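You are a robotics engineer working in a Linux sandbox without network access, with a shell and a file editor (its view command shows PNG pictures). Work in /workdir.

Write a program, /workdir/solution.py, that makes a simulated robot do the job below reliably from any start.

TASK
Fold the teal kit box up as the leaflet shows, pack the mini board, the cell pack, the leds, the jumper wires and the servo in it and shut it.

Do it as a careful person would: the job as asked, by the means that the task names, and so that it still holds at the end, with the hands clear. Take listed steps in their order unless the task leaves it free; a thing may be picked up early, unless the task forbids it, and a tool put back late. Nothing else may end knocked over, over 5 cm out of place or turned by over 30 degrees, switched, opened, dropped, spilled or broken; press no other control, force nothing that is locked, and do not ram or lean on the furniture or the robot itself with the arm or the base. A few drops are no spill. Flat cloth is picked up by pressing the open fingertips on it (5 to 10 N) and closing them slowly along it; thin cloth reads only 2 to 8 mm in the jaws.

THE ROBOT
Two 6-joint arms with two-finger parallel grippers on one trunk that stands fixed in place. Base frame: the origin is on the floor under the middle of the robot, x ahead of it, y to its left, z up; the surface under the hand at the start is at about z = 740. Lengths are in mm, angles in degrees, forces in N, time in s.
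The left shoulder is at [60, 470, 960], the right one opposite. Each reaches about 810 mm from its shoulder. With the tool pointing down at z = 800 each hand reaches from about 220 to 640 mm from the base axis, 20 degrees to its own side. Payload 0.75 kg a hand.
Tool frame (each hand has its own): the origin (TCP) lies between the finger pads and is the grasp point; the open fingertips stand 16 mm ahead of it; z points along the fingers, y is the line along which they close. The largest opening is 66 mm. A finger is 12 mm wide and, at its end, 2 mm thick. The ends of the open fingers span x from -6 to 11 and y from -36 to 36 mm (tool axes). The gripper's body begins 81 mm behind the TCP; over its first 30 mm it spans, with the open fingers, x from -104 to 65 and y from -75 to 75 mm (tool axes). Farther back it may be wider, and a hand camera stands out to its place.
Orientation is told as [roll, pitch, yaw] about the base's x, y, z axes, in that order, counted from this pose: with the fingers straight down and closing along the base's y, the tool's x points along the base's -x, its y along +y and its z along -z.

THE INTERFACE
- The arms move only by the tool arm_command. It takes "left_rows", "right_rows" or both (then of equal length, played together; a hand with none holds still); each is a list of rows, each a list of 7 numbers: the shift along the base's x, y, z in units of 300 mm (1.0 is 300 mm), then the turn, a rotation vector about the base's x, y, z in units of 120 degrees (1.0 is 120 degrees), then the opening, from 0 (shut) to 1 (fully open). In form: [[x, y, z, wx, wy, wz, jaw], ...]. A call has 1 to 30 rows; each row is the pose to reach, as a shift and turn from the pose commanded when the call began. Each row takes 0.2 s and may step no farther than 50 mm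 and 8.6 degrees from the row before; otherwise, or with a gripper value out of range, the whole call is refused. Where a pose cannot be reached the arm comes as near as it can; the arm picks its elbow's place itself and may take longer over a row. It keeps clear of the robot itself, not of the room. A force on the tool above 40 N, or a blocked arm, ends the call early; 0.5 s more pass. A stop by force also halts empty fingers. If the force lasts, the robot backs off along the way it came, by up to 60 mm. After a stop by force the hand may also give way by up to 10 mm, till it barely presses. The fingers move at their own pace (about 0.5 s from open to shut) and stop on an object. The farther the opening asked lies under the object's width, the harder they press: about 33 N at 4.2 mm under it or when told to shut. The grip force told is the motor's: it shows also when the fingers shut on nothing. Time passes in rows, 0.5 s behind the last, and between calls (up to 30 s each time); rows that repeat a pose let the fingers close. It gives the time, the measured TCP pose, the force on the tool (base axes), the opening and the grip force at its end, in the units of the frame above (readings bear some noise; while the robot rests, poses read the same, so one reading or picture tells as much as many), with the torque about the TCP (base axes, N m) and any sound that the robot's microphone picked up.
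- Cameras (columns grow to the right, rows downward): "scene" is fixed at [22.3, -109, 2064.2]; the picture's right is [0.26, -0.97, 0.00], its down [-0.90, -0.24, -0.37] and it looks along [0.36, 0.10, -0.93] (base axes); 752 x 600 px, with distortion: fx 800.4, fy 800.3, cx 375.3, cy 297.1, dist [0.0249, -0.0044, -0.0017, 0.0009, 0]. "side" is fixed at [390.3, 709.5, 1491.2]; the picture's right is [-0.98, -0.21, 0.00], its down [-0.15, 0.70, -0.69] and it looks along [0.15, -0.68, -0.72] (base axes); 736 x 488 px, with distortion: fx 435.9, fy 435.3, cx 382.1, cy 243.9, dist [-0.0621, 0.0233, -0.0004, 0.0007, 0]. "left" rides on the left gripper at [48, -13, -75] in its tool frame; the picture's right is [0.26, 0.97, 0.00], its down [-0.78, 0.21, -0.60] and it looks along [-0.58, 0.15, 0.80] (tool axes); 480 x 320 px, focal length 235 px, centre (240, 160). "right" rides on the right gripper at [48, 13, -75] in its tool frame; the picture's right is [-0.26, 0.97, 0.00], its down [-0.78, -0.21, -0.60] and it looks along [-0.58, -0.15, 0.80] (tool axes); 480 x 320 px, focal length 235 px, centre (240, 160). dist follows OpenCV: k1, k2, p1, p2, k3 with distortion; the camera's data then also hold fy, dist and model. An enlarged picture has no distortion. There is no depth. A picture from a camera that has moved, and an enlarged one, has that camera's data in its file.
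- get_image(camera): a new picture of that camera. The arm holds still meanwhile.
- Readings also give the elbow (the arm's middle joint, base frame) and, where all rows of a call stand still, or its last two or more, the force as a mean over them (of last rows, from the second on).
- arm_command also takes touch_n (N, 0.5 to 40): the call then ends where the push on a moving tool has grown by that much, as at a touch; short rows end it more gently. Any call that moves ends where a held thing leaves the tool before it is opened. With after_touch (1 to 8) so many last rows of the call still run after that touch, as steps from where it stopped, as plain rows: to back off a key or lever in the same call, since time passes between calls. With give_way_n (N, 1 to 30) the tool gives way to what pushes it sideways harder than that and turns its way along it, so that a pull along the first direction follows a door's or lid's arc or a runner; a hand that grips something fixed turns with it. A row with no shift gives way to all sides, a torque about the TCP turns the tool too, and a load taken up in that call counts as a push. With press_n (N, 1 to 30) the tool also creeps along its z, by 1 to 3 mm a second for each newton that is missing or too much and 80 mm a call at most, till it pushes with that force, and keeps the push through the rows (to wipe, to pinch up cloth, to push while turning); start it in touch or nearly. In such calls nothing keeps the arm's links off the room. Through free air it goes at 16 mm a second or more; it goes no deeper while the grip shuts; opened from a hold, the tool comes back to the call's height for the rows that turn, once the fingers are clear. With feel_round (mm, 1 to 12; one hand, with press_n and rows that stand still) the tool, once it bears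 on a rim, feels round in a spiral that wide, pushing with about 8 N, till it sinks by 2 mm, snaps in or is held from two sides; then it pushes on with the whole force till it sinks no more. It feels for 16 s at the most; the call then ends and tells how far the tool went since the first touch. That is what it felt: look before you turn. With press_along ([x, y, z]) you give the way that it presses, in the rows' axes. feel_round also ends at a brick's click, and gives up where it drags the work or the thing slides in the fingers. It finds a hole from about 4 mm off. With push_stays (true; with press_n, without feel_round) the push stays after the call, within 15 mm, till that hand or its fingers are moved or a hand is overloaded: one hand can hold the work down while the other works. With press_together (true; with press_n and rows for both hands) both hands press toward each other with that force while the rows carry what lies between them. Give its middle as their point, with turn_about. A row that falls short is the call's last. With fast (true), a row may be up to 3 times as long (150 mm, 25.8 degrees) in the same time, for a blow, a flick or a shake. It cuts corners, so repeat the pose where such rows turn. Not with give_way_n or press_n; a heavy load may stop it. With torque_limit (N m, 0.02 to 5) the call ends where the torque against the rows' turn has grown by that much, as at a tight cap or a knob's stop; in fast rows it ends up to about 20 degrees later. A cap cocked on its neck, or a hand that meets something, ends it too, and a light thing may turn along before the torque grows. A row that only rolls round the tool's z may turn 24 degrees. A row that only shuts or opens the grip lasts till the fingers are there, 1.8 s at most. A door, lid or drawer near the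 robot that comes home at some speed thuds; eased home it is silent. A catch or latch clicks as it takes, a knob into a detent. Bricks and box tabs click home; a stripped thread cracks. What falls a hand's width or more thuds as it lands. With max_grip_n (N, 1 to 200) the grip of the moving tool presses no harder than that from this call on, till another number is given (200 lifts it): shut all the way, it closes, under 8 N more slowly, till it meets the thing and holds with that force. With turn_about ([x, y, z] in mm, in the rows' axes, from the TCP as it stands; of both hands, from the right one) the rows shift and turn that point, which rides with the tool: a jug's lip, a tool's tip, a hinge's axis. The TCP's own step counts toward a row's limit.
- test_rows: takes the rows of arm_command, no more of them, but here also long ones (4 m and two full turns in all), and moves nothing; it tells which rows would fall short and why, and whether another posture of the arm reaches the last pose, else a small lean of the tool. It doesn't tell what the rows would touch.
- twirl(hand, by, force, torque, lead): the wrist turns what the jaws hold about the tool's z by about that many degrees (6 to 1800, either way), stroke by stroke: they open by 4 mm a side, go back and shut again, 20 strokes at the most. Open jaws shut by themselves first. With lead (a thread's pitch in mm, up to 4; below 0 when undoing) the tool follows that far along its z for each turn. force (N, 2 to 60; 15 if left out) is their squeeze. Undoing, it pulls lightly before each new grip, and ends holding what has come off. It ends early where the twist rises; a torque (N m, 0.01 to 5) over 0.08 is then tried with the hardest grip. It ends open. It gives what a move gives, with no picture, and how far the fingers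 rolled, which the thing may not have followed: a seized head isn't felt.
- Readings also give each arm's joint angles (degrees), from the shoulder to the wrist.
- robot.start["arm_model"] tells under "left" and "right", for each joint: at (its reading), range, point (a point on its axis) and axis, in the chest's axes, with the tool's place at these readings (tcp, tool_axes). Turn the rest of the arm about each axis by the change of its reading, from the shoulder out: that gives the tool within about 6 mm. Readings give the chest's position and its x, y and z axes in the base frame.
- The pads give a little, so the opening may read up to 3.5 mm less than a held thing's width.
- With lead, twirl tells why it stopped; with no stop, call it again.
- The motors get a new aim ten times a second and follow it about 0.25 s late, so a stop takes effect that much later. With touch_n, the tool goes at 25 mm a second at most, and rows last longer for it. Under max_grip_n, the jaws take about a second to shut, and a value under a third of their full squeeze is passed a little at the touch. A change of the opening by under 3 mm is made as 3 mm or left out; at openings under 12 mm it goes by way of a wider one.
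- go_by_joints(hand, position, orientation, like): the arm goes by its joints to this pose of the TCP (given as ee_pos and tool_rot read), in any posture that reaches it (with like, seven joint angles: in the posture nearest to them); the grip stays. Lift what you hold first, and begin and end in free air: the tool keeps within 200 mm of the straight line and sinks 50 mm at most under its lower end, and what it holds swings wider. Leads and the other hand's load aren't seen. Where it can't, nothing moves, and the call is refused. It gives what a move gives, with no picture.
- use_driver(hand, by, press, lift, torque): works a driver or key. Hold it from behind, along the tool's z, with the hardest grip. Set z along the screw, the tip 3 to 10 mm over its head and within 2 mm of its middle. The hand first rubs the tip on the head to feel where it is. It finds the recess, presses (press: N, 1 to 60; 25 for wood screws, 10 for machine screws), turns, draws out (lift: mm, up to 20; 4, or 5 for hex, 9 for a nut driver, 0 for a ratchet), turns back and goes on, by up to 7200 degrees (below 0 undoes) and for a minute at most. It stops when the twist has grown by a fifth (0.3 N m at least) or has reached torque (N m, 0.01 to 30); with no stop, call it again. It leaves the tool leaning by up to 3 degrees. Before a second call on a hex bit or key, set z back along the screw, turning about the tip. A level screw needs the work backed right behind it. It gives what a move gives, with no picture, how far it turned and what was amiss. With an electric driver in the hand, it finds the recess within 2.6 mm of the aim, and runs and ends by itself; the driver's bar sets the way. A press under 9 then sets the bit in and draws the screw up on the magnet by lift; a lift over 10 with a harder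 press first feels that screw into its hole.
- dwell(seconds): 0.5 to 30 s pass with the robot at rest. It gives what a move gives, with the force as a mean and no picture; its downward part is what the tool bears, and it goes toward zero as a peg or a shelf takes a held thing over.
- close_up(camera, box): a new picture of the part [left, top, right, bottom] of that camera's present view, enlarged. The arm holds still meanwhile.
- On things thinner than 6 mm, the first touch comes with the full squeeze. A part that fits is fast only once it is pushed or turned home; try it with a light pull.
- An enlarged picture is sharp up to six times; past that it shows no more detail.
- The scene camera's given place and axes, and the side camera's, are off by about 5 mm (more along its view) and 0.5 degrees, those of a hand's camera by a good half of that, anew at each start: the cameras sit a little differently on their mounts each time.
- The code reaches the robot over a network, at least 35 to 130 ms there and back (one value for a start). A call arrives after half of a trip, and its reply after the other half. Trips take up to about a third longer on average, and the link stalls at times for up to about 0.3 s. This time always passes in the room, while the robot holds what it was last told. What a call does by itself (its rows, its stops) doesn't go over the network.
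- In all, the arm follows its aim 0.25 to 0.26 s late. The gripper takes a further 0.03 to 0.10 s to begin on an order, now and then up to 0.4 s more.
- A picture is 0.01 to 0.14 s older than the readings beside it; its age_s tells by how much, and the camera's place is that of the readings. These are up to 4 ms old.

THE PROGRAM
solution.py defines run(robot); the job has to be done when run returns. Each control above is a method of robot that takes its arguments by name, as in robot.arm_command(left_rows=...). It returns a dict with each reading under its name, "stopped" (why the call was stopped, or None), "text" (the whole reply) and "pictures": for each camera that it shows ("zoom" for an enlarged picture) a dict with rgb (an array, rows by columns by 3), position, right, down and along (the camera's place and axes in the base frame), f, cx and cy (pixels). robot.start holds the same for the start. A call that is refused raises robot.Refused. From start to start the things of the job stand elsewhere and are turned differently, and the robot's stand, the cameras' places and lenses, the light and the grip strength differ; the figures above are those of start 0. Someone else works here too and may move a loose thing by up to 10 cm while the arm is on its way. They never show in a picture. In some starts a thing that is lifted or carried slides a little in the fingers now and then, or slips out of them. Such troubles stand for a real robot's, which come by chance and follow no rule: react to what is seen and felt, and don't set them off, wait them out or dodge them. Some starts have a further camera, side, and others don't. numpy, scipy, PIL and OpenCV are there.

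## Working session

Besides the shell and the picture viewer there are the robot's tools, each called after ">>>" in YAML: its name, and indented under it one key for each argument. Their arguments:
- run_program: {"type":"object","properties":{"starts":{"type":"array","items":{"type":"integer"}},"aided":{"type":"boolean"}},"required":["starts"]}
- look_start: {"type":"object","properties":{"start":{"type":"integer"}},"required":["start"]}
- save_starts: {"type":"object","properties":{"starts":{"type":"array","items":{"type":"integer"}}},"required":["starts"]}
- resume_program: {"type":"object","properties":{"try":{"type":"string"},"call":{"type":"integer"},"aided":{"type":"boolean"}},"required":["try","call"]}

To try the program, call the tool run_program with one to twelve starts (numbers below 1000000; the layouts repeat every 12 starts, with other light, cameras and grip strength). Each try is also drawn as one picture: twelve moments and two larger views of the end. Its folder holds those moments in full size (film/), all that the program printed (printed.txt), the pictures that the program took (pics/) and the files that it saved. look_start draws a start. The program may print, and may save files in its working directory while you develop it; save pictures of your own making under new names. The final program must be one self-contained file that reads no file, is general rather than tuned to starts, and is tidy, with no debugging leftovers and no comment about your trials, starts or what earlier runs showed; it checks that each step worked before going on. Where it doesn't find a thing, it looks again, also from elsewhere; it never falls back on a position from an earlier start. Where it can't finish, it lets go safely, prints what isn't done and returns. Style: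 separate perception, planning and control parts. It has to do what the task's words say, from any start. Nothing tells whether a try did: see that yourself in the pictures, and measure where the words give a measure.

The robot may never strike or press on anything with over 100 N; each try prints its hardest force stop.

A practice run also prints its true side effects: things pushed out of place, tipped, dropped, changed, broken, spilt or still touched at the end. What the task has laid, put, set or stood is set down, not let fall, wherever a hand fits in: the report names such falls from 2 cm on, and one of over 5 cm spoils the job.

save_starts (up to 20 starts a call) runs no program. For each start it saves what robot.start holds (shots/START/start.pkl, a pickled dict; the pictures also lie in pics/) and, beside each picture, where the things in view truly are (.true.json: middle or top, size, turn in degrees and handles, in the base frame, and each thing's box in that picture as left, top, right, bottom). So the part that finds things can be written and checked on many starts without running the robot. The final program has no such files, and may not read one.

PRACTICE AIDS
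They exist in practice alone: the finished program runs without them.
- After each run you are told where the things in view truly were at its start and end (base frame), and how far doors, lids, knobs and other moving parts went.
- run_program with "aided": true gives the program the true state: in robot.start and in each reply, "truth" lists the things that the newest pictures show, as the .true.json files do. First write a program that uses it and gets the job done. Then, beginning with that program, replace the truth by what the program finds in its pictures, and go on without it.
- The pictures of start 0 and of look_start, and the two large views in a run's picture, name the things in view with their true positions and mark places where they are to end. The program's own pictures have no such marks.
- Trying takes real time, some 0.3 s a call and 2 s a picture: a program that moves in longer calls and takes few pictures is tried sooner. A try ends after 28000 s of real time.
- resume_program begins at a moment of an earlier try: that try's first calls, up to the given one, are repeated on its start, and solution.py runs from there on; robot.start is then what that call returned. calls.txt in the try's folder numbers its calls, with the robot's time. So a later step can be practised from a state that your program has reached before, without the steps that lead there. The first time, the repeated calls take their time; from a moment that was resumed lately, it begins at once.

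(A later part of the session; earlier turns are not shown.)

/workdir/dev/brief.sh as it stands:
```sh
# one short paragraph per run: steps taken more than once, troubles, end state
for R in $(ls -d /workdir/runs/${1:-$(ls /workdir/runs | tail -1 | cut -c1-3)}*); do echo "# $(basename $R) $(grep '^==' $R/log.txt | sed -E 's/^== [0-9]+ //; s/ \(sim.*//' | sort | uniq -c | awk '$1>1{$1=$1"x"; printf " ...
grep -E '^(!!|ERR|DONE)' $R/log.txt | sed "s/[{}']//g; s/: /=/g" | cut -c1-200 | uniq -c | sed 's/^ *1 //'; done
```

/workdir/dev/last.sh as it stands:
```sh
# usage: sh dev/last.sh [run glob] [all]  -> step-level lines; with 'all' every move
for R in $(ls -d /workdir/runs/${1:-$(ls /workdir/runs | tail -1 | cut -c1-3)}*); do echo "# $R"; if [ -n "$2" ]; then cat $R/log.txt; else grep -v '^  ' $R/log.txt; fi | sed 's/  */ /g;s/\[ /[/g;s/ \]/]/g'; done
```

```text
truly, at the start (base frame, mm): teal kit box middle [460.0, 51.0, 741.0], turned -7.0 degrees; mini board middle [296.0, -380.0, 748.0], turned -113.0 degrees; teal kit box inside top [460.0, 53.0, 743.0], turned -7.0 degrees; cell pack middle [621.0, -248.0, 748.0], turned -58.0 degrees; leds middle [452.0, -369.0, 748.0], turned 60.0 degrees; jumper wires middle [614.0, -358.0, 748.0], turned -109.0 degrees; servo middle [320.0, -274.0, 749.0], turned 125.0 degrees; teal kit box left side middle [340.0, 65.0, 741.0], turned to 0.0 degrees (shut 90.0, open 0.0); teal kit box left front ear middle [328.0, -42.0, 741.0], turned to -0.0 degrees (shut 90.0, open 0.0); teal kit box left back ear middle [353.0, 172.0, 741.0], turned to 0.0 degrees (shut 90.0, open 0.0); teal kit box front wall middle [447.0, -59.0, 741.0], turned to -0.0 degrees (shut 90.0, open 0.0); teal kit box wall top middle [443.0, -91.0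, 741.0], turned to -0.0 degrees (shut 90.0, open 0.0); teal kit box inner wall middle [440.0, -123.0, 741.0], turned to -0.0 degrees (shut 90.0, open 0.0); teal kit box back wall middle [473.0, 161.0, 741.0], turned to -0.0 degrees (shut 90.0, open 0.0); teal kit box left lid wing middle [377.0, 282.0, 741.0], turned to 0.0 degrees (shut 90.0, open 0.0); teal kit box right side middle [580.0, 37.0, 741.0], turned to -0.0 degrees (shut 90.0, open 0.0)
truly, at the end (base frame, mm): teal kit box middle [414.0, -117.0, 741.0], turned -1.0 degrees; mini board middle [375.0, -88.0, 751.0], turned -91.0 degrees; teal kit box inside top [414.0, -115.0, 743.0], turned -1.0 degrees; cell pack middle [460.0, -147.0, 751.0], turned -92.0 degrees; leds middle [408.0, -155.0, 751.0], turned 90.0 degrees; jumper wires middle [426.0, -84.0, 751.0], turned -91.0 degrees; servo middle [370.0, -153.0, 752.0], turned 90.0 degrees; green keycap middle [345.0, 492.0, 746.0], turned -88.0 degrees; white keycap middle [397.0, 493.0, 746.0], turned -96.0 degrees; purple keycap middle [345.0, 442.0, 746.0], turned -92.0 degrees; keypad case middle [445.0, 613.0, 757.0], turned -90.0 degrees; blue keycap middle [397.0, 443.0, 746.0], turned -94.0 degrees; pink keycap middle [449.0, 492.0, 746.0], turned -89.0 degrees; orange keycap middle [345.0, 393.0, 746.0], turned -87.0 degrees; yellow keycap middle [449.0, 443.0, 746.0], turned -83.0 degrees; red keycap middle [397.0, 393.0, 746.0], turned -90.0 degrees
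truly, parts that move: teal kit box left side turns from 90 (shut) to 0 (open) degrees: 0 at the start, 0 to 159.5 on the way, 89.7 at the end; teal kit box left front ear turns from 90 (shut) to 0 (open) degrees: -0 at the start, -75.4 to 165.7 on the way, 89.6 at the end; teal kit box left back ear turns from 90 (shut) to 0 (open) degrees: 0 at the start, -75.6 to 165.8 on the way, 89.5 at the end; teal kit box front wall turns from 90 (shut) to 0 (open) degrees: -0 at the start, -0.1 to 90.5 on the way, 89.5 at the end; teal kit box wall top turns from 90 (shut) to 0 (open) degrees: -0 at the start, -0.2 to 98.1 on the way, 89.5 at the end; teal kit box inner wall turns from 90 (shut) to 0 (open) degrees: -0 at the start, -1.4 to 110.2 on the way, 89.8 at the end; teal kit box back wall turns from 90 (shut) to 0 (open) degrees: -0 at the start, -0.1 to 90.4 on the way, 87.9 at the end; teal kit box left lid wing turns from 90 (shut) to 0 (open) degrees: 0 at the start, 0 to 169.1 on the way, 88.3 at the end

start 139: the program ran to its end; ended at 674 s after 412 calls; force stops 1, the hardest at 40 N; side effects: none; picture: runs/051_start139/film.png
truly, at the start (base frame, mm): teal kit box middle [408.0, 71.0, 741.0], turned -17.0 degrees; mini board middle [266.0, -293.0, 748.0], turned -140.0 degrees; teal kit box inside top [409.0, 73.0, 743.0], turned -17.0 degrees; cell pack middle [355.0, -231.0, 748.0], turned -18.0 degrees; leds middle [535.0, -279.0, 748.0], turned 28.0 degrees; jumper wires middle [507.0, -176.0, 748.0], turned 33.0 degrees; servo middle [459.0, -353.0, 749.0], turned 84.0 degrees; teal kit box left side middle [293.0, 106.0, 741.0], turned to 0.0 degrees (shut 90.0, open 0.0); teal kit box front wall middle [376.0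, -35.0, 741.0], turned to -0.0 degrees (shut 90.0, open 0.0); teal kit box left front ear middle [262.0, 2.0, 741.0], turned to -0.0 degrees (shut 90.0, open 0.0); teal kit box wall top middle [367.0, -66.0, 741.0], turned to -0.0 degrees (shut 90.0, open 0.0); teal kit box back wall middle [440.0, 177.0, 741.0], turned to -0.0 degrees (shut 90.0, open 0.0); teal kit box left back ear middle [324.0, 209.0, 741.0], turned to 0.0 degrees (shut 90.0, open 0.0); teal kit box inner wall middle [358.0, -97.0, 741.0], turned to -0.0 degrees (shut 90.0, open 0.0); teal kit box right side middle [524.0, 36.0, 741.0], turned to -0.0 degrees (shut 90.0, open 0.0); teal kit box right front ear middle [493.0, -67.0, 741.0], turned to -0.0 degrees (shut 90.0, open 0.0)
truly, at the end (base frame, mm): teal kit box middle [386.0, 14.0, 742.0], turned 4.0 degrees; mini board middle [266.0, -293.0, 748.0], turned -140.0 degrees; teal kit box inside top [386.0, 15.0, 743.0], turned 4.0 degrees; cell pack middle [370.0, -265.0, 748.0], turned 0.0 degrees; leds middle [535.0, -279.0, 748.0], turned 28.0 degrees; jumper wires middle [545.0, -217.0, 748.0], turned 0.0 degrees; servo middle [459.0, -353.0, 749.0], turned 84.0 degrees; green keycap middle [295.0, 542.0, 746.0], turned -88.0 degrees; white keycap middle [347.0, 542.0, 746.0], turned -96.0 degrees; purple keycap middle [295.0, 492.0, 746.0], turned -92.0 degrees; blue keycap middle [347.0, 492.0, 746.0], turned -94.0 degrees; pink keycap middle [399.0, 542.0, 746.0], turned -89.0 degrees; orange keycap middle [295.0, 442.0, 746.0], turned -87.0 degrees; yellow keycap middle [399.0, 492.0, 746.0], turned -83.0 degrees; red keycap middle [347.0, 442.0, 746.0], turned -90.0 degrees; keypad case middle [395.0, 662.0, 757.0], turned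 -90.0 degrees
truly, parts that move: teal kit box left side turns from 90 (shut) to 0 (open) degrees: 0 at the start, 0 to 161.7 on the way, 87 at the end; teal kit box front wall turns from 90 (shut) to 0 (open) degrees: -0 at the start, -0 to 2.4 on the way, 0 at the end; teal kit box left front ear turns from 90 (shut) to 0 (open) degrees: -0 at the start, -77.5 to 170.3 on the way, 88.7 at the end; teal kit box wall top turns from 90 (shut) to 0 (open) degrees: -0 at the start, -0.1 to 72.6 on the way, 52.4 at the end; teal kit box back wall turns from 90 (shut) to 0 (open) degrees: -0 at the start, -0.1 to 0.3 on the way, 0.1 at the end; teal kit box left back ear turns from 90 (shut) to 0 (open) degrees: 0 at the start, -78.8 to 166.1 on the way, 86 at the end; teal kit box inner wall turns from 90 (shut) to 0 (open) degrees: -0 at the start, -1.1 to 14.9 on the way, 0.9 at the end; teal kit box right side turns from 90 (shut) to 0 (open) degrees: -0 at the start, -0 to 161.9 on the way, 88 at the end
fold the front wall: stopped in row 9 (left hand): the force on the tool passed its limit at 40 N (the readings are from after the stop); the commanded pose is now the measured one

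start 140: the program ran to its end; ended at 1012 s after 616 calls; force stops 0; side effects: none; picture: runs/051_start140/film.png
truly, at the start (base frame, mm): teal kit box middle [399.0, 109.0, 741.0], turned -5.0 degrees; mini board middle [374.0, -278.0, 748.0], turned 172.0 degrees; teal kit box inside top [399.0, 111.0, 743.0], turned -5.0 degrees; cell pack middle [507.0, -140.0, 748.0], turned 19.0 degrees; leds middle [584.0, -275.0, 748.0], turned -5.0 degrees; jumper wires middle [325.0, -191.0, 748.0], turned -91.0 degrees; servo middle [650.0, -153.0, 749.0], turned -31.0 degrees; teal kit box left front ear middle [269.0, 12.0, 741.0], turned to -0.0 degrees (shut 90.0, open 0.0); teal kit box left side middle [278.0, 119.0, 741.0], turned to 0.0 degrees (shut 90.0, open 0.0); teal kit box inner wall middle [384.0, -65.0, 741.0], turned to -0.0 degrees (shut 90.0, open 0.0); teal kit box front wall middle [389.0, -1.0, 741.0], turned to -0.0 degrees (shut 90.0, open 0.0); teal kit box wall top middle [386.0, -34.0, 741.0], turned to -0.0 degrees (shut 90.0, open 0.0); teal kit box left back ear middle [288.0, 226.0, 741.0], turned to 0.0 degrees (shut 90.0, open 0.0); teal kit box back wall middle [408.0, 219.0, 741.0], turned to -0.0 degrees (shut 90.0, open 0.0); teal kit box right front ear middle [510.0, -8.0, 741.0], turned to -0.0 degrees (shut 90.0, open 0.0); teal kit box right side middle [519.0, 99.0, 741.0], turned to -0.0 degrees (shut 90.0, open 0.0)
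truly, at the end (base frame, mm): teal kit box middle [402.0, -126.0, 741.0], turned 0.0 degrees; mini board middle [366.0, -95.0, 751.0], turned 90.0 degrees; teal kit box inside top [402.0, -125.0, 743.0], turned 0.0 degrees; cell pack middle [448.0, -163.0, 751.0], turned -90.0 degrees; leds middle [404.0, -164.0, 751.0], turned -90.0 degrees; jumper wires middle [414.0, -94.0, 751.0], turned -90.0 degrees; servo middle [355.0, -163.0, 752.0], turned -90.0 degrees; purple keycap middle [345.0, 542.0, 746.0], turned -92.0 degrees; orange keycap middle [345.0, 492.0, 746.0], turned -87.0 degrees; blue keycap middle [397.0, 542.0, 746.0], turned -94.0 degrees; red keycap middle [397.0, 492.0, 746.0], turned -90.0 degrees; yellow keycap middle [449.0, 542.0, 746.0], turned -83.0 degrees; pink keycap middle [449.0, 592.0, 746.0], turned -89.0 degrees; brass knob middle [515.0, 572.0, 748.0], turned -90.0 degrees; brass knob middle [515.0, 512.0, 748.0], turned -90.0 degrees; teal kit box wall top middle [402.0, -205.0, 800.0], turned to 88.7 degrees (shut 90.0, open 0.0)
truly, parts that move: teal kit box left front ear turns from 90 (shut) to 0 (open) degrees: -0 at the start, -77.3 to 165.3 on the way, 89.6 at the end; teal kit box left side turns from 90 (shut) to 0 (open) degrees: 0 at the start, 0 to 161.5 on the way, 89.2 at the end; teal kit box inner wall turns from 90 (shut) to 0 (open) degrees: -0 at the start, -0.8 to 110.3 on the way, 90.5 at the end; teal kit box front wall turns from 90 (shut) to 0 (open) degrees: -0 at the start, -0.1 to 90.6 on the way, 89.5 at the end; teal kit box wall top turns from 90 (shut) to 0 (open) degrees: -0 at the start, -0.1 to 98.1 on the way, 88.7 at the end; teal kit box left back ear turns from 90 (shut) to 0 (open) degrees: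 0 at the start, -78.4 to 165.8 on the way, 89.6 at the end; teal kit box back wall turns from 90 (shut) to 0 (open) degrees: -0 at the start, -0.1 to 90.4 on the way, 87.9 at the end; teal kit box right front ear turns from 90 (shut) to 0 (open) degrees: -0 at the start, -75.1 to 168.3 on the way, 89.6 at the end

start 141: the program ran to its end; ended at 994 s after 625 calls; force stops 0; side effects: none; picture: runs/051_start141/film.png
truly, at the start (base frame, mm): teal kit box middle [397.0, 6.0, 741.0], turned 20.0 degrees; mini board middle [438.0, -372.0, 748.0], turned -51.0 degrees; teal kit box inside top [396.0, 8.0, 743.0], turned 20.0 degrees; cell pack middle [437.0, -277.0, 748.0], turned -85.0 degrees; leds middle [303.0, -343.0, 748.0], turned 69.0 degrees; jumper wires middle [544.0, -239.0, 748.0], turned -45.0 degrees; servo middle [314.0, -211.0, 749.0], turned -50.0 degrees; teal kit box left side middle [283.0, -35.0, 741.0], turned to 0.0 degrees (shut 90.0, open 0.0); teal kit box left back ear middle [247.0, 66.0, 741.0], turned to 0.0 degrees (shut 90.0, open 0.0); teal kit box back wall middle [359.0, 110.0, 741.0], turned to -0.0 degrees (shut 90.0, open 0.0); teal kit box inner wall middle [456.0, -159.0, 741.0], turned to -0.0 degrees (shut 90.0, open 0.0); teal kit box left front ear middle [320.0, -136.0, 741.0], turned to -0.0 degrees (shut 90.0, open 0.0); teal kit box left lid wing middle [219.0, 175.0, 741.0], turned to 0.0 degrees (shut 90.0, open 0.0); teal kit box front wall middle [434.0, -98.0, 741.0], turned to -0.0 degrees (shut 90.0, open 0.0); teal kit box wall top middle [445.0, -129.0, 741.0], turned to -0.0 degrees (shut 90.0, open 0.0); teal kit box lid middle [323.0, 209.0, 741.0], turned to -0.0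 degrees (shut 90.0, open 0.0)
truly, at the end (base frame, mm): teal kit box middle [401.0, -127.0, 741.0], turned 0.0 degrees; mini board middle [365.0, -94.0, 751.0], turned -90.0 degrees; teal kit box inside top [401.0, -125.0, 743.0], turned 0.0 degrees; cell pack middle [446.0, -159.0, 751.0], turned -91.0 degrees; leds middle [406.0, -164.0, 751.0], turned 89.0 degrees; jumper wires middle [415.0, -94.0, 751.0], turned -90.0 degrees; servo middle [360.0, -166.0, 752.0], turned -90.0 degrees; green keycap middle [345.0, 492.0, 746.0], turned -88.0 degrees; white keycap middle [397.0, 493.0, 746.0], turned -96.0 degrees; purple keycap middle [345.0, 442.0, 746.0], turned -92.0 degrees; keypad case middle [445.0, 613.0, 757.0], turned -90.0 degrees; blue keycap middle [397.0, 443.0, 746.0], turned -94.0 degrees; pink keycap middle [449.0, 492.0, 746.0], turned -89.0 degrees; orange keycap middle [345.0, 393.0, 746.0], turned -87.0 degrees; yellow keycap middle [449.0, 443.0, 746.0], turned -83.0 degrees; red keycap middle [397.0, 393.0, 746.0], turned -90.0 degrees
truly, parts that move: teal kit box left side turns from 90 (shut) to 0 (open) degrees: 0 at the start, 0 to 161.8 on the way, 89.8 at the end; teal kit box left back ear turns from 90 (shut) to 0 (open) degrees: 0 at the start, -78.8 to 168.6 on the way, 89.5 at the end; teal kit box back wall turns from 90 (shut) to 0 (open) degrees: -0 at the start, -0.2 to 90.4 on the way, 87.9 at the end; teal kit box inner wall turns from 90 (shut) to 0 (open) degrees: -0 at the start, -0 to 109.5 on the way, 90.9 at the end; teal kit box left front ear turns from 90 (shut) to 0 (open) degrees: -0 at the start, -75.3 to 165.6 on the way, 89.6 at the end; teal kit box left lid wing turns from 90 (shut) to 0 (open)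 degrees: 0 at the start, 0 to 172 on the way, 88.8 at the end; teal kit box front wall turns from 90 (shut) to 0 (open) degrees: -0 at the start, -0 to 90.4 on the way, 89.5 at the end; teal kit box wall top turns from 90 (shut) to 0 (open) degrees: -0 at the start, -0.1 to 98.2 on the way, 88.4 at the end

start 142: the program ran to its end; ended at 917 s after 585 calls; force stops 0; side effects: none; picture: runs/051_start142/film.png
truly, at the start (base frame, mm): teal kit box middle [412.0, 95.0, 741.0], turned -18.0 degrees; mini board middle [282.0, -230.0, 748.0], turned 164.0 degrees; teal kit box inside top [413.0, 96.0, 743.0], turned -18.0 degrees; cell pack middle [422.0, -317.0, 748.0], turned 13.0 degrees; leds middle [617.0, -209.0, 748.0], turned -172.0 degrees; jumper wires middle [460.0, -177.0, 748.0], turned -87.0 degrees; servo middle [513.0, -286.0, 749.0], turned 89.0 degrees; teal kit box front wall middle [378.0, -11.0, 741.0], turned to -0.0 degrees (shut 90.0, open 0.0); teal kit box left front ear middle [264.0, 30.0, 741.0], turned to -0.0 degrees (shut 90.0, open 0.0); teal kit box wall top middle [368.0, -41.0, 741.0], turned to -0.0 degrees (shut 90.0, open 0.0); teal kit box left side middle [297.0, 132.0, 741.0], turned to 0.0 degrees (shut 90.0, open 0.0); teal kit box inner wall middle [358.0, -72.0, 741.0], turned to -0.0 degrees (shut 90.0, open 0.0); teal kit box right front ear middle [493.0, -45.0, 741.0], turned to -0.0 degrees (shut 90.0, open 0.0); teal kit box right side middle [527.0, 57.0, 741.0], turned to -0.0 degrees (shut 90.0, open 0.0); teal kit box back wall middle [447.0, 200.0, 741.0], turned to -0.0 degrees (shut 90.0, open 0.0); teal kit box left back ear middle [331.0, 234.0, 741.0], turned to 0.0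 degrees (shut 90.0, open 0.0)
truly, at the end (base frame, mm): teal kit box middle [407.0, -129.0, 741.0], turned 0.0 degrees; mini board middle [372.0, -94.0, 751.0], turned 90.0 degrees; teal kit box inside top [407.0, -127.0, 743.0], turned 0.0 degrees; cell pack middle [458.0, -157.0, 751.0], turned 92.0 degrees; leds middle [414.0, -159.0, 751.0], turned -90.0 degrees; jumper wires middle [421.0, -95.0, 751.0], turned 89.0 degrees; servo middle [366.0, -162.0, 752.0], turned 89.0 degrees; blue keycap middle [347.0, 492.0, 746.0], turned -94.0 degrees; yellow keycap middle [399.0, 492.0, 746.0], turned -83.0 degrees; orange keycap middle [295.0, 442.0, 746.0], turned -87.0 degrees; red keycap middle [347.0, 442.0, 746.0], turned -90.0 degrees; brass knob middle [465.0, 522.0, 748.0], turned -90.0 degrees; brass knob middle [465.0, 462.0, 748.0], turned -90.0 degrees; teal kit box wall top middle [407.0, -208.0, 800.0], turned to 90.0 degrees (shut 90.0, open 0.0); teal kit box left front ear middle [345.0, -207.0, 771.0], turned to 89.6 degrees (shut 90.0, open 0.0); teal kit box front wall middle [407.0, -211.0, 771.0], turned to 89.5 degrees (shut 90.0, open 0.0)
truly, parts that move: teal kit box front wall turns from 90 (shut) to 0 (open) degrees: -0 at the start, -0 to 90.5 on the way, 89.5 at the end; teal kit box left front ear turns from 90 (shut) to 0 (open) degrees: -0 at the start, -78.8 to 169.2 on the way, 89.6 at the end; teal kit box wall top turns from 90 (shut) to 0 (open) degrees: -0 at the start, -0.2 to 97.7 on the way, 90 at the end; teal kit box left side turns from 90 (shut) to 0 (open) degrees: 0 at the start, 0 to 161.8 on the way, 89.7 at the end; teal kit box inner wall turns from 90 (shut) to 0 (open) degrees: -0 at the start, -0.9 to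 109.6 on the way, 89.3 at the end; teal kit box right front ear turns from 90 (shut) to 0 (open) degrees: -0 at the start, -77.7 to 169.2 on the way, 89.6 at the end; teal kit box right side turns from 90 (shut) to 0 (open) degrees: -0 at the start, -0 to 161.4 on the way, 89.3 at the end; teal kit box back wall turns from 90 (shut) to 0 (open) degrees: -0 at the start, -0.1 to 90.4 on the way, 87.9 at the end

start 143: the program ran to its end; ended at 724 s after 439 calls; force stops 1, the hardest at 40 N; side effects: none; picture: runs/051_start143/film.png
truly, at the start (base frame, mm): teal kit box middle [472.0, 147.0, 741.0], turned -18.0 degrees; mini board middle [519.0, -233.0, 748.0], turned 2.0 degrees; teal kit box inside top [473.0, 148.0, 743.0], turned -18.0 degrees; cell pack middle [499.0, -135.0, 748.0], turned 92.0 degrees; leds middle [392.0, -205.0, 748.0], turned 14.0 degrees; jumper wires middle [671.0, -125.0, 748.0], turned 53.0 degrees; servo middle [617.0, -213.0, 749.0], turned 166.0 degrees; teal kit box left front ear middle [324.0, 83.0, 741.0], turned to -0.0 degrees (shut 90.0, open 0.0); teal kit box left side middle [358.0, 185.0, 741.0], turned to 0.0 degrees (shut 90.0, open 0.0); teal kit box front wall middle [437.0, 42.0, 741.0], turned to -0.0 degrees (shut 90.0, open 0.0); teal kit box wall top middle [427.0, 11.0, 741.0], turned to -0.0 degrees (shut 90.0, open 0.0); teal kit box left back ear middle [392.0, 287.0, 741.0], turned to 0.0 degrees (shut 90.0, open 0.0); teal kit box inner wall middle [417.0, -19.0, 741.0], turned to -0.0 degrees (shut 90.0, open 0.0); teal kit box back wall middle [508.0, 252.0, 741.0], turned to -0.0 degrees (shut 90.0, open 0.0); teal kit box right front ear middle [553.0, 7.0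, 741.0], turned to -0.0 degrees (shut 90.0, open 0.0); teal kit box right side middle [587.0, 109.0, 741.0], turned to -0.0 degrees (shut 90.0, open 0.0)
truly, at the end (base frame, mm): teal kit box middle [393.0, 10.0, 742.0], turned 3.0 degrees; mini board middle [576.0, -288.0, 748.0], turned 90.0 degrees; teal kit box inside top [393.0, 12.0, 743.0], turned 3.0 degrees; cell pack middle [501.0, -294.0, 748.0], turned 0.0 degrees; leds middle [385.0, -257.0, 748.0], turned 0.0 degrees; jumper wires middle [671.0, -125.0, 748.0], turned 53.0 degrees; servo middle [617.0, -213.0, 749.0], turned 166.0 degrees; purple keycap middle [395.0, 542.0, 746.0], turned -92.0 degrees; green keycap middle [395.0, 592.0, 746.0], turned -88.0 degrees; orange keycap middle [395.0, 492.0, 746.0], turned -87.0 degrees; blue keycap middle [447.0, 542.0, 746.0], turned -94.0 degrees; white keycap middle [447.0, 592.0, 746.0], turned -96.0 degrees; red keycap middle [447.0, 492.0, 746.0], turned -90.0 degrees; yellow keycap middle [499.0, 542.0, 746.0], turned -83.0 degrees; teal kit box lid flap middle [374.0, 327.0, 742.0], turned to 0.3 degrees (shut 90.0, open 0.0); brass knob middle [565.0, 572.0, 748.0], turned -90.0 degrees
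truly, parts that move: teal kit box left front ear turns from 90 (shut) to 0 (open) degrees: -0 at the start, -77.1 to 168.3 on the way, 86.8 at the end; teal kit box left side turns from 90 (shut) to 0 (open) degrees: 0 at the start, 0 to 161.6 on the way, 87.8 at the end; teal kit box front wall turns from 90 (shut) to 0 (open) degrees: -0 at the start, -0.1 to 0.1 on the way, 0 at the end; teal kit box wall top turns from 90 (shut) to 0 (open) degrees: -0 at the start, -0.1 to 71.6 on the way, 54 at the end; teal kit box left back ear turns from 90 (shut) to 0 (open) degrees: 0 at the start, -78.8 to 166.3 on the way, 86.1 at the end; teal kit box inner wall turns from 90 (shut) to 0 (open) degrees: -0 at the start, -1 to 14.8 on the way, 1 at the end; teal kit box back wall turns from 90 (shut) to 0 (open) degrees: -0 at the start, -0.1 to 0.2 on the way, 0 at the end; teal kit box right front ear turns from 90 (shut) to 0 (open) degrees: -0 at the start, -75.4 to 166.4 on the way, 86.2 at the end
fold the front wall: stopped in row 8 (right hand): the force on the tool passed its limit at 40 N (the readings are from after the stop); the commanded pose is now the measured one
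```

```bash
cd /workdir; sh dev/brief.sh
```

```text
# 051_start132 2x pack the cell pack; 2x pack the servo; 
!! put the mini board aside=the mini board is not in the fingers
!! scene sees jumper wires [ 1.3 -0.7] 0 [70. 30. 16.]
DONE 607 sim 924 real 646 NW=90, nbe=90, BW=88, IW=91, nfe=90, FW=90, nwg=88, WT=89, LID=94, TK=84, fbe=90, FAR=89, fwg=89, ffe=90
# 051_start133 2x pack the cell pack; 
!! put the cell pack aside=the cell pack is not in the fingers
DONE 575 sim 882 real 618 NW=90, nfe=90, IW=92, nbe=90, FW=90, WT=88, BW=88, FAR=89, ffe=90, LID=94, nwg=88, fbe=90, fwg=89, TK=84
# 051_start134 
DONE 549 sim 884 real 610 FW=90, WT=89, nfe=90, IW=90, NW=90, ffe=90, FAR=89, BW=88, nbe=90, LID=94, nwg=88, fbe=91, fwg=89, TK=85
# 051_start135 2x fold the front wall; 2x pack the cell pack; 
!! fold the front wall=stopped in row 9 (right hand)=the force on the tool passed its limit at 40 N (the readings are from after the stop); the commanded pose is now the measured one
!! pack the cell pack=the cell pack is not in the fingers
DONE 587 sim 903 real 620 NW=89, nbe=90, nfe=90, BW=88, nwg=88, FW=90, WT=91, LID=94, IW=89, fbe=91, fwg=89, FAR=90, TK=84, ffe=90
# 051_start136 7x crease the wall's top; 
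!! fold the front wall=stopped in row 8 (right hand)=the force on the tool passed its limit at 40 N (the readings are from after the stop); the commanded pose is now the measured one
ERR Trouble("could not crease the walls top") take:91 < take:74 < work:85 < go:93
# 051_start137 
DONE 578 sim 922 real 619 NW=89, nfe=90, nbe=90, FW=90, WT=88, BW=88, IW=91, nwg=89, FAR=89, LID=94, fbe=90, fwg=89, ffe=90, TK=85
# 051_start138 2x pack the cell pack; 
DONE 567 sim 903 real 617 NW=90, nfe=90, nbe=90, FW=90, WT=90, IW=90, BW=88, nwg=88, FAR=89, LID=94, fbe=90, fwg=89, ffe=90, TK=85
# 051_start139 7x crease the wall's top; 
!! fold the front wall=stopped in row 9 (left hand)=the force on the tool passed its limit at 40 N (the readings are from after the stop); the commanded pose is now the measured one
ERR Trouble("could not crease the walls top") take:91 < take:74 < work:85 < go:93
# 051_start140 2x pack the servo; 
!! scene sees servo None None None
DONE 616 sim 1012 real 656 nfe=90, NW=89, IW=90, FW=90, WT=89, nbe=90, BW=88, ffe=90, FAR=90, TK=86, LID=94, nwg=89, fbe=90, fwg=89
# 051_start141 2x fold the near wall; 2x pack the servo; 
DONE 625 sim 994 real 664 NW=90, nbe=90, BW=88, IW=91, nfe=90, nwg=89, FW=90, WT=88, LID=94, fbe=90, FAR=90, fwg=89, ffe=90, TK=85
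# 051_start142 2x pack the jumper wires; 
DONE 585 sim 917 real 619 FW=90, nfe=90, WT=90, NW=90, IW=89, ffe=90, FAR=89, BW=88, nbe=90, nwg=89, TK=85, LID=94, fbe=90, fwg=89
# 051_start143 7x crease the wall's top; 2x put the mini board aside; 
!! fold the front wall=stopped in row 8 (right hand)=the force on the tool passed its limit at 40 N (the readings are from after the stop); the commanded pose is now the measured one
ERR Trouble("could not crease the walls top") take:91 < take:74 < work:85 < go:93
```

```bash
cd /workdir; for s in 135 136 139 143; do echo "# $s"; grep "cal dz" runs/051_start$s/log.txt | cut -c1-12 | tr '\n' ' '; sh dev/last.sh 051_start$s all | awk '/== .* fold the front wall/{p++} p==1' | grep -v '^!!' | cut -c1-150 | sed -n '5,14p'; done;  sh dev/last.sh 051_start136 all | awk '/== .* crease the wall/{p++} p==2' | cut -c1-150 | head -20
```

```text
# 135
cal dz 0.5 1 cal dz -1.4   319 press:29 L -0,42,4 e -0,0,0 F -3,5,26 | 
 320 look [390.3 -13.3] 1.0 q0.69 err [-0. 0.1 0.1] 
 321 fold_front:297 R -2,-186,75 e -2,0,-2 F -1,-2,2 | 
 322 fold_front:302 R 3,-131,30 e 0,0,0 F 1,5,-0 | STOP:stopped in row 9 (right hand): the force on the tool passed 
 323 let_go:109 R 7,-198,70 e 4,-10,-1 F 3,1,-4 | 
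 324 let_go:109 L -1,73,65 e -0,2,-4 F 4,-5,-3 | 
 325 take:98 L 0,72,166 e 1,1,-4 F -0,1,-3 | 
 327 take:98 R 9,-198,168 e 6,-10,-2 F -0,1,-4 | 
329 look [390.3 -13.4] 1.0 q0.71 err [-0. 0. 0.1] NW=86 FAR=88 FW=-1 WT=50 IW=0
# 136
cal dz 0.2 1 cal dz -2.3   343 press:29 L -2,42,3 e -2,-0,-1 F -3,4,26 | box(388,12,0 y2 t0) 
 344 look [389.8 21.9] 2.3 q0.95 err [1.1 -0.8 -0.5] 
 345 fold_front:297 R -4,-186,73 e -4,0,-4 F -5,-1,2 | 
 346 fold_front:302 R 10,-145,31 e 0,0,0 F 2,2,-1 | STOP:stopped in row 8 (right hand): the force on the tool passed 
 347 let_go:109 R 7,-207,69 e -2,-4,-2 F 3,2,-4 | 
 348 let_go:109 L -3,74,64 e -1,3,-4 F 4,-4,-2 | 
 349 take:98 L -2,74,166 e 0,3,-4 F -0,0,-3 | 
 351 take:98 R 5,-206,167 e -3,-4,-3 F -2,1,-4 | 
353 look [389.3 22.2] 2.3 q0.94 err [0.7 -0.4 -0.5] NW=87 FAR=89 FW=1 WT=25(47) IW=25(1)
== 353 crease the wall's top (sim 562 real 390)
# 139
cal dz 0.4 1 cal dz -3.1   312 press:29 L -2,42,4 e -2,0,1 F -3,6,27 | 
 313 look [392.9 23.3] 3.9 q0.65 err [-0.4 -0.6 -0.4] 
 314 fold_front:297 R -4,-188,75 e -4,-1,-2 F -4,-2,2 | 
 315 fold_front:302 R 1,-121,34 e 0,0,0 F -0,0,1 | FW=2 STOP:stopped in row 9 (left hand): the force on the tool passed i
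 316 let_go:109 R -1,-179,67 e -1,-2,-7 F 4,2,-4 | FW=1 
 317 let_go:109 L -3,73,64 e -0,1,-4 F 3,-5,-2 | 
 318 take:98 L -4,73,167 e -1,2,-3 F -1,-0,-3 | 
 320 take:98 R -1,-179,164 e -2,-2,-6 F -0,1,-4 | 
322 look [392.4 24.4] 3.8 q0.67 err [0. -0.5 -0.4] NW=87 FAR=89 FW=0 WT=24(46) IW=24(1)
== 322 crease the wall's top (sim 504 real 353)
# 143
cal dz -2.0  cal dz -3.3   339 press:29 L -1,42,5 e -1,0,1 F -4,7,27 | box(391,16,0 y3 t0) 
 340 look [388.2 15.9] 3.2 q0.95 err [-1. 0.8 0.7] 
 341 fold_front:297 R -4,-186,74 e -4,0,-3 F -4,-1,2 | 
 342 fold_front:302 R 8,-137,31 e 0,0,0 F 3,3,-0 | STOP:stopped in row 8 (right hand): the force on the tool passed 
 343 let_go:109 R 7,-198,69 e 0,-4,-3 F 5,1,-3 | 
 344 let_go:109 L -1,73,66 e 1,1,-3 F 4,-4,-3 | 
 345 take:98 L -3,74,166 e -1,2,-4 F -1,1,-3 | 
 347 take:98 R 7,-199,168 e -1,-5,-2 F -0,-1,-3 | 
349 look [388.4 15.4] 3.2 q0.89 err [-0.8 1.2 0.8] NW=89 FAR=87 FW=2(0) WT=24(48) IW=25(1)
== 349 crease the wall's top (sim 551 real 374)
== 353 crease the wall's top (sim 562 real 390)
 354 press:24 L -2,-108,129 e -2,-5,-1 F -5,8,1 | 
 355 look [389.6 22.2] 2.3 q0.95 err [0.9 -0.4 -0.5] WT=25(47) IW=25(1)
 356 press:28 L -4,-107,17 e -4,-4,-0 F -5,6,3 | 
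 357 press:29 L -3,-107,3 e -3,-4,-2 F 1,-1,21 | 
 358 look [389.4 22.2] 2.3 q0.88 err [0.7 -0.4 -0.5] WT=25(47) IW=25(1)
 359 lift_edge:110 R -2,-178,16 e -2,-2,-1 F 2,0,1 | 
 360 lift_edge:111 R -2,-177,10 e -2,-1,4 F -3,-4,17 | 
 361 lift_edge:117 R -1,-177,9 e -1,-8,1 F -9,-15,12 | 
 362 lift_edge:119 L -3,-107,2 e -3,-4,-3 F -2,8,22 R -9,-163,10 e -8,14,1 F -3,-4,2 | 
 363 lift_edge:124 R -21,-128,56 e -12,7,-5 F -6,-8,1 | WT=66 IW=3 
 364 lift_edge:127 L -3,-107,2 e -3,-4,-3 F 0,1,18 R -1,-176,44 e -1,-2,-2 F 5,4,-3 | WT=48 IW=1 
 365 crease_wall_top:265 R 2,-195,84 e 2,-0,-1 F 5,2,-2 | WT=49 
 366 crease_wall_top:266 L -4,-64,53 e -1,-0,-4 F 5,-7,-3 | 
 367 take:98 L -3,-62,166 e -0,2,-4 F 0,0,-3 | 
 369 take:98 R 0,-196,168 e 0,-1,-2 F -1,1,-4 | 
371 look [389.4 22.3] 2.3 q0.94 err [0.7 -0.4 -0.5] WT=27(49) IW=25(1)
```

```bash
cd /workdir; show(){ echo "# $1 $2"; sh dev/last.sh 051_start$1 all | awk -v k="$2" '/^== /{p=index($0,k)} p' | grep -E "^==|sees|carry:7[25]|set_down:91|!!|slide" | sed -E 's/ (NW|FAR|[nf][fb]e|FW|WT|IW|BW|LID|TK|[nf]wg)=[-0-9]+//g; s/ F [-0-9,]+//' | cut -c1-105; }; show 132 "pack the servo"; show 132 "mini board aside";show 133 "cell pack"; show 138 "pack the cell"; show 140 "pack the servo"; show 141 "pack the servo"; show 142 "pack the jumper"; show 143 "mini board aside"; grep -E "look.*NW=" runs/051_start141/log.txt | head -2 | cut -c1-120
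```

```text
# 132 pack the servo
== 497 pack the servo (sim 765 real 541)
 hand sees servo [-1.3 1.4] -1 [44. 36. 18.]
 502 carry:72 R 81,-125,5 e 0,0,-2 w42.9 | 
 503 carry:75 R 82,-153,78 e -2,-1,-5 w42.9 | 
 505 set_down:91 R 85,-152,5 e 0,-1,-0 w42.9 | 
== 512 pack the servo (sim 785 real 556)
 hand sees servo [-1.2 0.3] 0 [44. 36. 18.]
 517 carry:72 R 83,-152,5 e -2,1,-2 w35.0 | 
 518 carry:75 R -44,-36,81 e -1,-0,-2 w35.0 | 
 521 set_down:91 R -43,-36,7 e -2,-1,-1 w35.0 | 
 hand sees servo [0.4 2.8] 0 [44. 36. 18.]
# 132 mini board aside
== 70 put the mini board aside (sim 77 real 72)
 hand sees mini board [-0.5 0.8] 0 [72. 44. 17.]
 75 carry:72 R -101,-269,6 e -2,-0,-1 | 
!! put the mini board aside: the mini board is not in the fingers
# 133 cell pack
== 85 put the cell pack aside (sim 96 real 91)
 hand sees cell pack [-0.1 2.2] 0 [54. 32. 16.]
 90 carry:72 R 149,-250,4 e -3,-3,-2 | 
!! put the cell pack aside: the cell pack is not in the fingers
== 518 pack the cell pack (sim 798 real 564)
 hand sees cell pack [-0.2 1.1] 0 [54. 32. 16.]
 523 carry:72 R 212,-90,2 e -2,-1,-4 w53.0 | 
 524 carry:75 R 165,-122,76 e -2,-1,-6 w53.0 | 
 526 set_down:91 R 168,-122,4 e -0,-2,-1 w53.0 | 
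== 533 pack the cell pack (sim 819 real 577)
 hand sees cell pack [-0.3 2.] 0 [54. 32. 16.]
 538 carry:72 R 170,-122,6 e -1,1,-2 w30.9 | 
 539 carry:75 R 45,-32,78 e -3,-1,-5 w30.9 | 
 542 set_down:91 R 47,-30,7 e -2,1,-1 w30.9 | 
 hand sees cell pack [2.3 1.5] 2 [54. 32. 16.]
# 138 pack the cell
== 510 pack the cell pack (sim 815 real 561)
 hand sees cell pack [0.6 -1.8] 0 [54. 32. 16.]
 515 carry:72 R 215,-128,6 e -1,-0,-1 w52.9 | 
 516 carry:75 R 166,-137,17 e -2,-0,-5 w52.9 | 
 518 set_down:91 R 168,-136,6 e -1,0,1 w52.9 | 
== 525 pack the cell pack (sim 835 real 574)
 hand sees cell pack [0.1 -1.4] 0 [54. 32. 16.]
 530 carry:72 R 167,-135,2 e -2,0,-4 w30.9 | 
 531 carry:75 R 47,-30,77 e -1,-2,-6 w30.9 | 
 534 set_down:91 R 48,-28,6 e -1,-1,-2 w30.9 | 
 hand sees cell pack [4.3 1.1] -1 [54. 32. 16.]
# 140 pack the servo
== 558 pack the servo (sim 916 real 600)
 hand sees servo [0.6 1.4] 0 [44. 36. 18.]
 563 carry:72 R 249,-25,8 e 1,2,-0 w42.9 | 
 564 carry:75 R 163,-137,19 e -1,-0,-3 w42.9 | 
 566 set_down:91 R 164,-136,9 e 0,1,2 w42.9 | 
== 573 pack the servo (sim 940 real 613)
 hand sees servo [1.7 0.8] 0 [44. 36. 18.]
 578 carry:72 R 162,-139,5 e -3,-2,-3 w35.0 | 
 579 carry:75 R -45,-37,80 e 1,-1,-3 w35.0 | 
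 582 set_down:91 R -46,-37,7 e -1,-2,-1 w35.0 | 
!! scene sees servo None None None
# 141 pack the servo
== 514 pack the servo (sim 823 real 563)
 hand sees servo [-0.3 -0.7] -1 [44. 36. 18.]
 519 carry:72 R -80,-126,6 e 0,-1,-2 w42.9 | 
 520 carry:75 R -86,-152,81 e -3,-1,-2 w42.9 | 
 522 set_down:91 R -80,-151,6 e 2,-3,1 w42.9 | 
== 565 pack the servo (sim 899 real 607)
 hand sees servo [-1. -0.9] 0 [44. 36. 18.]
 570 carry:72 R -80,-152,6 e 0,0,-1 w34.8 | 
 571 carry:75 R -44,-38,80 e -1,-2,-3 w34.8 | 
 574 set_down:91 R -42,-36,9 e -0,-2,1 w34.8 | 
 hand sees servo [2.3 -2.1] 0 [44. 36. 18.]
# 142 pack the jumper
== 481 pack the jumper wires (sim 760 real 520)
 482 slide:113 R -19,-131,27 e -1,-0,-1 | 
 483 slide:114 R -63,-141,16 e -1,-2,-0 | 
 484 slide:115 R -62,-142,65 e 0,-0,-1 | 
== 507 pack the jumper wires (sim 796 real 546)
 hand sees jumper wires [-4. -3.2] 0 [70. 30. 16.]
 512 carry:72 R -58,-139,4 e -1,0,-3 w28.3 | 
 513 carry:75 R 10,33,79 e -2,-1,-2 w28.3 | 
 516 set_down:91 R 11,35,7 e -2,0,-1 w28.3 | 
 hand sees jumper wires [0.2 2.4] 0 [70. 30. 16.]
# 143 mini board aside
== 100 put the mini board aside (sim 123 real 108)
 hand sees mini board [2.2 -0.4] 0 [72. 44. 17.]
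 105 carry:72 R 165,-346,4 e -2,-3,-3 w42.9 | 
 106 carry:75 R 182,-333,38 e -1,-2,-2 w42.9 | 
 108 set_down:91 R 184,-332,4 e 0,-3,-1 w42.9 | 
== 167 put the mini board aside (sim 225 real 177)
 hand sees mini board [1. 1.] 0 [72. 44. 17.]
 172 carry:72 R 122,-243,5 e -1,1,-2 w42.9 | 
 173 carry:75 R 152,-308,37 e 0,-3,-3 w42.9 | 
 175 set_down:91 R 153,-306,5 e 2,-2,-0 w42.9 | 
  146 look [407.2  19.4] 0.9 q0.91 err [ 0.2 -0.1  0. ] NW=16(29)
158 look [408.  19.] 1.3 q0.92 err [0.9 0.5 0.4] NW=84 nfe=-36 nbe=-36
```

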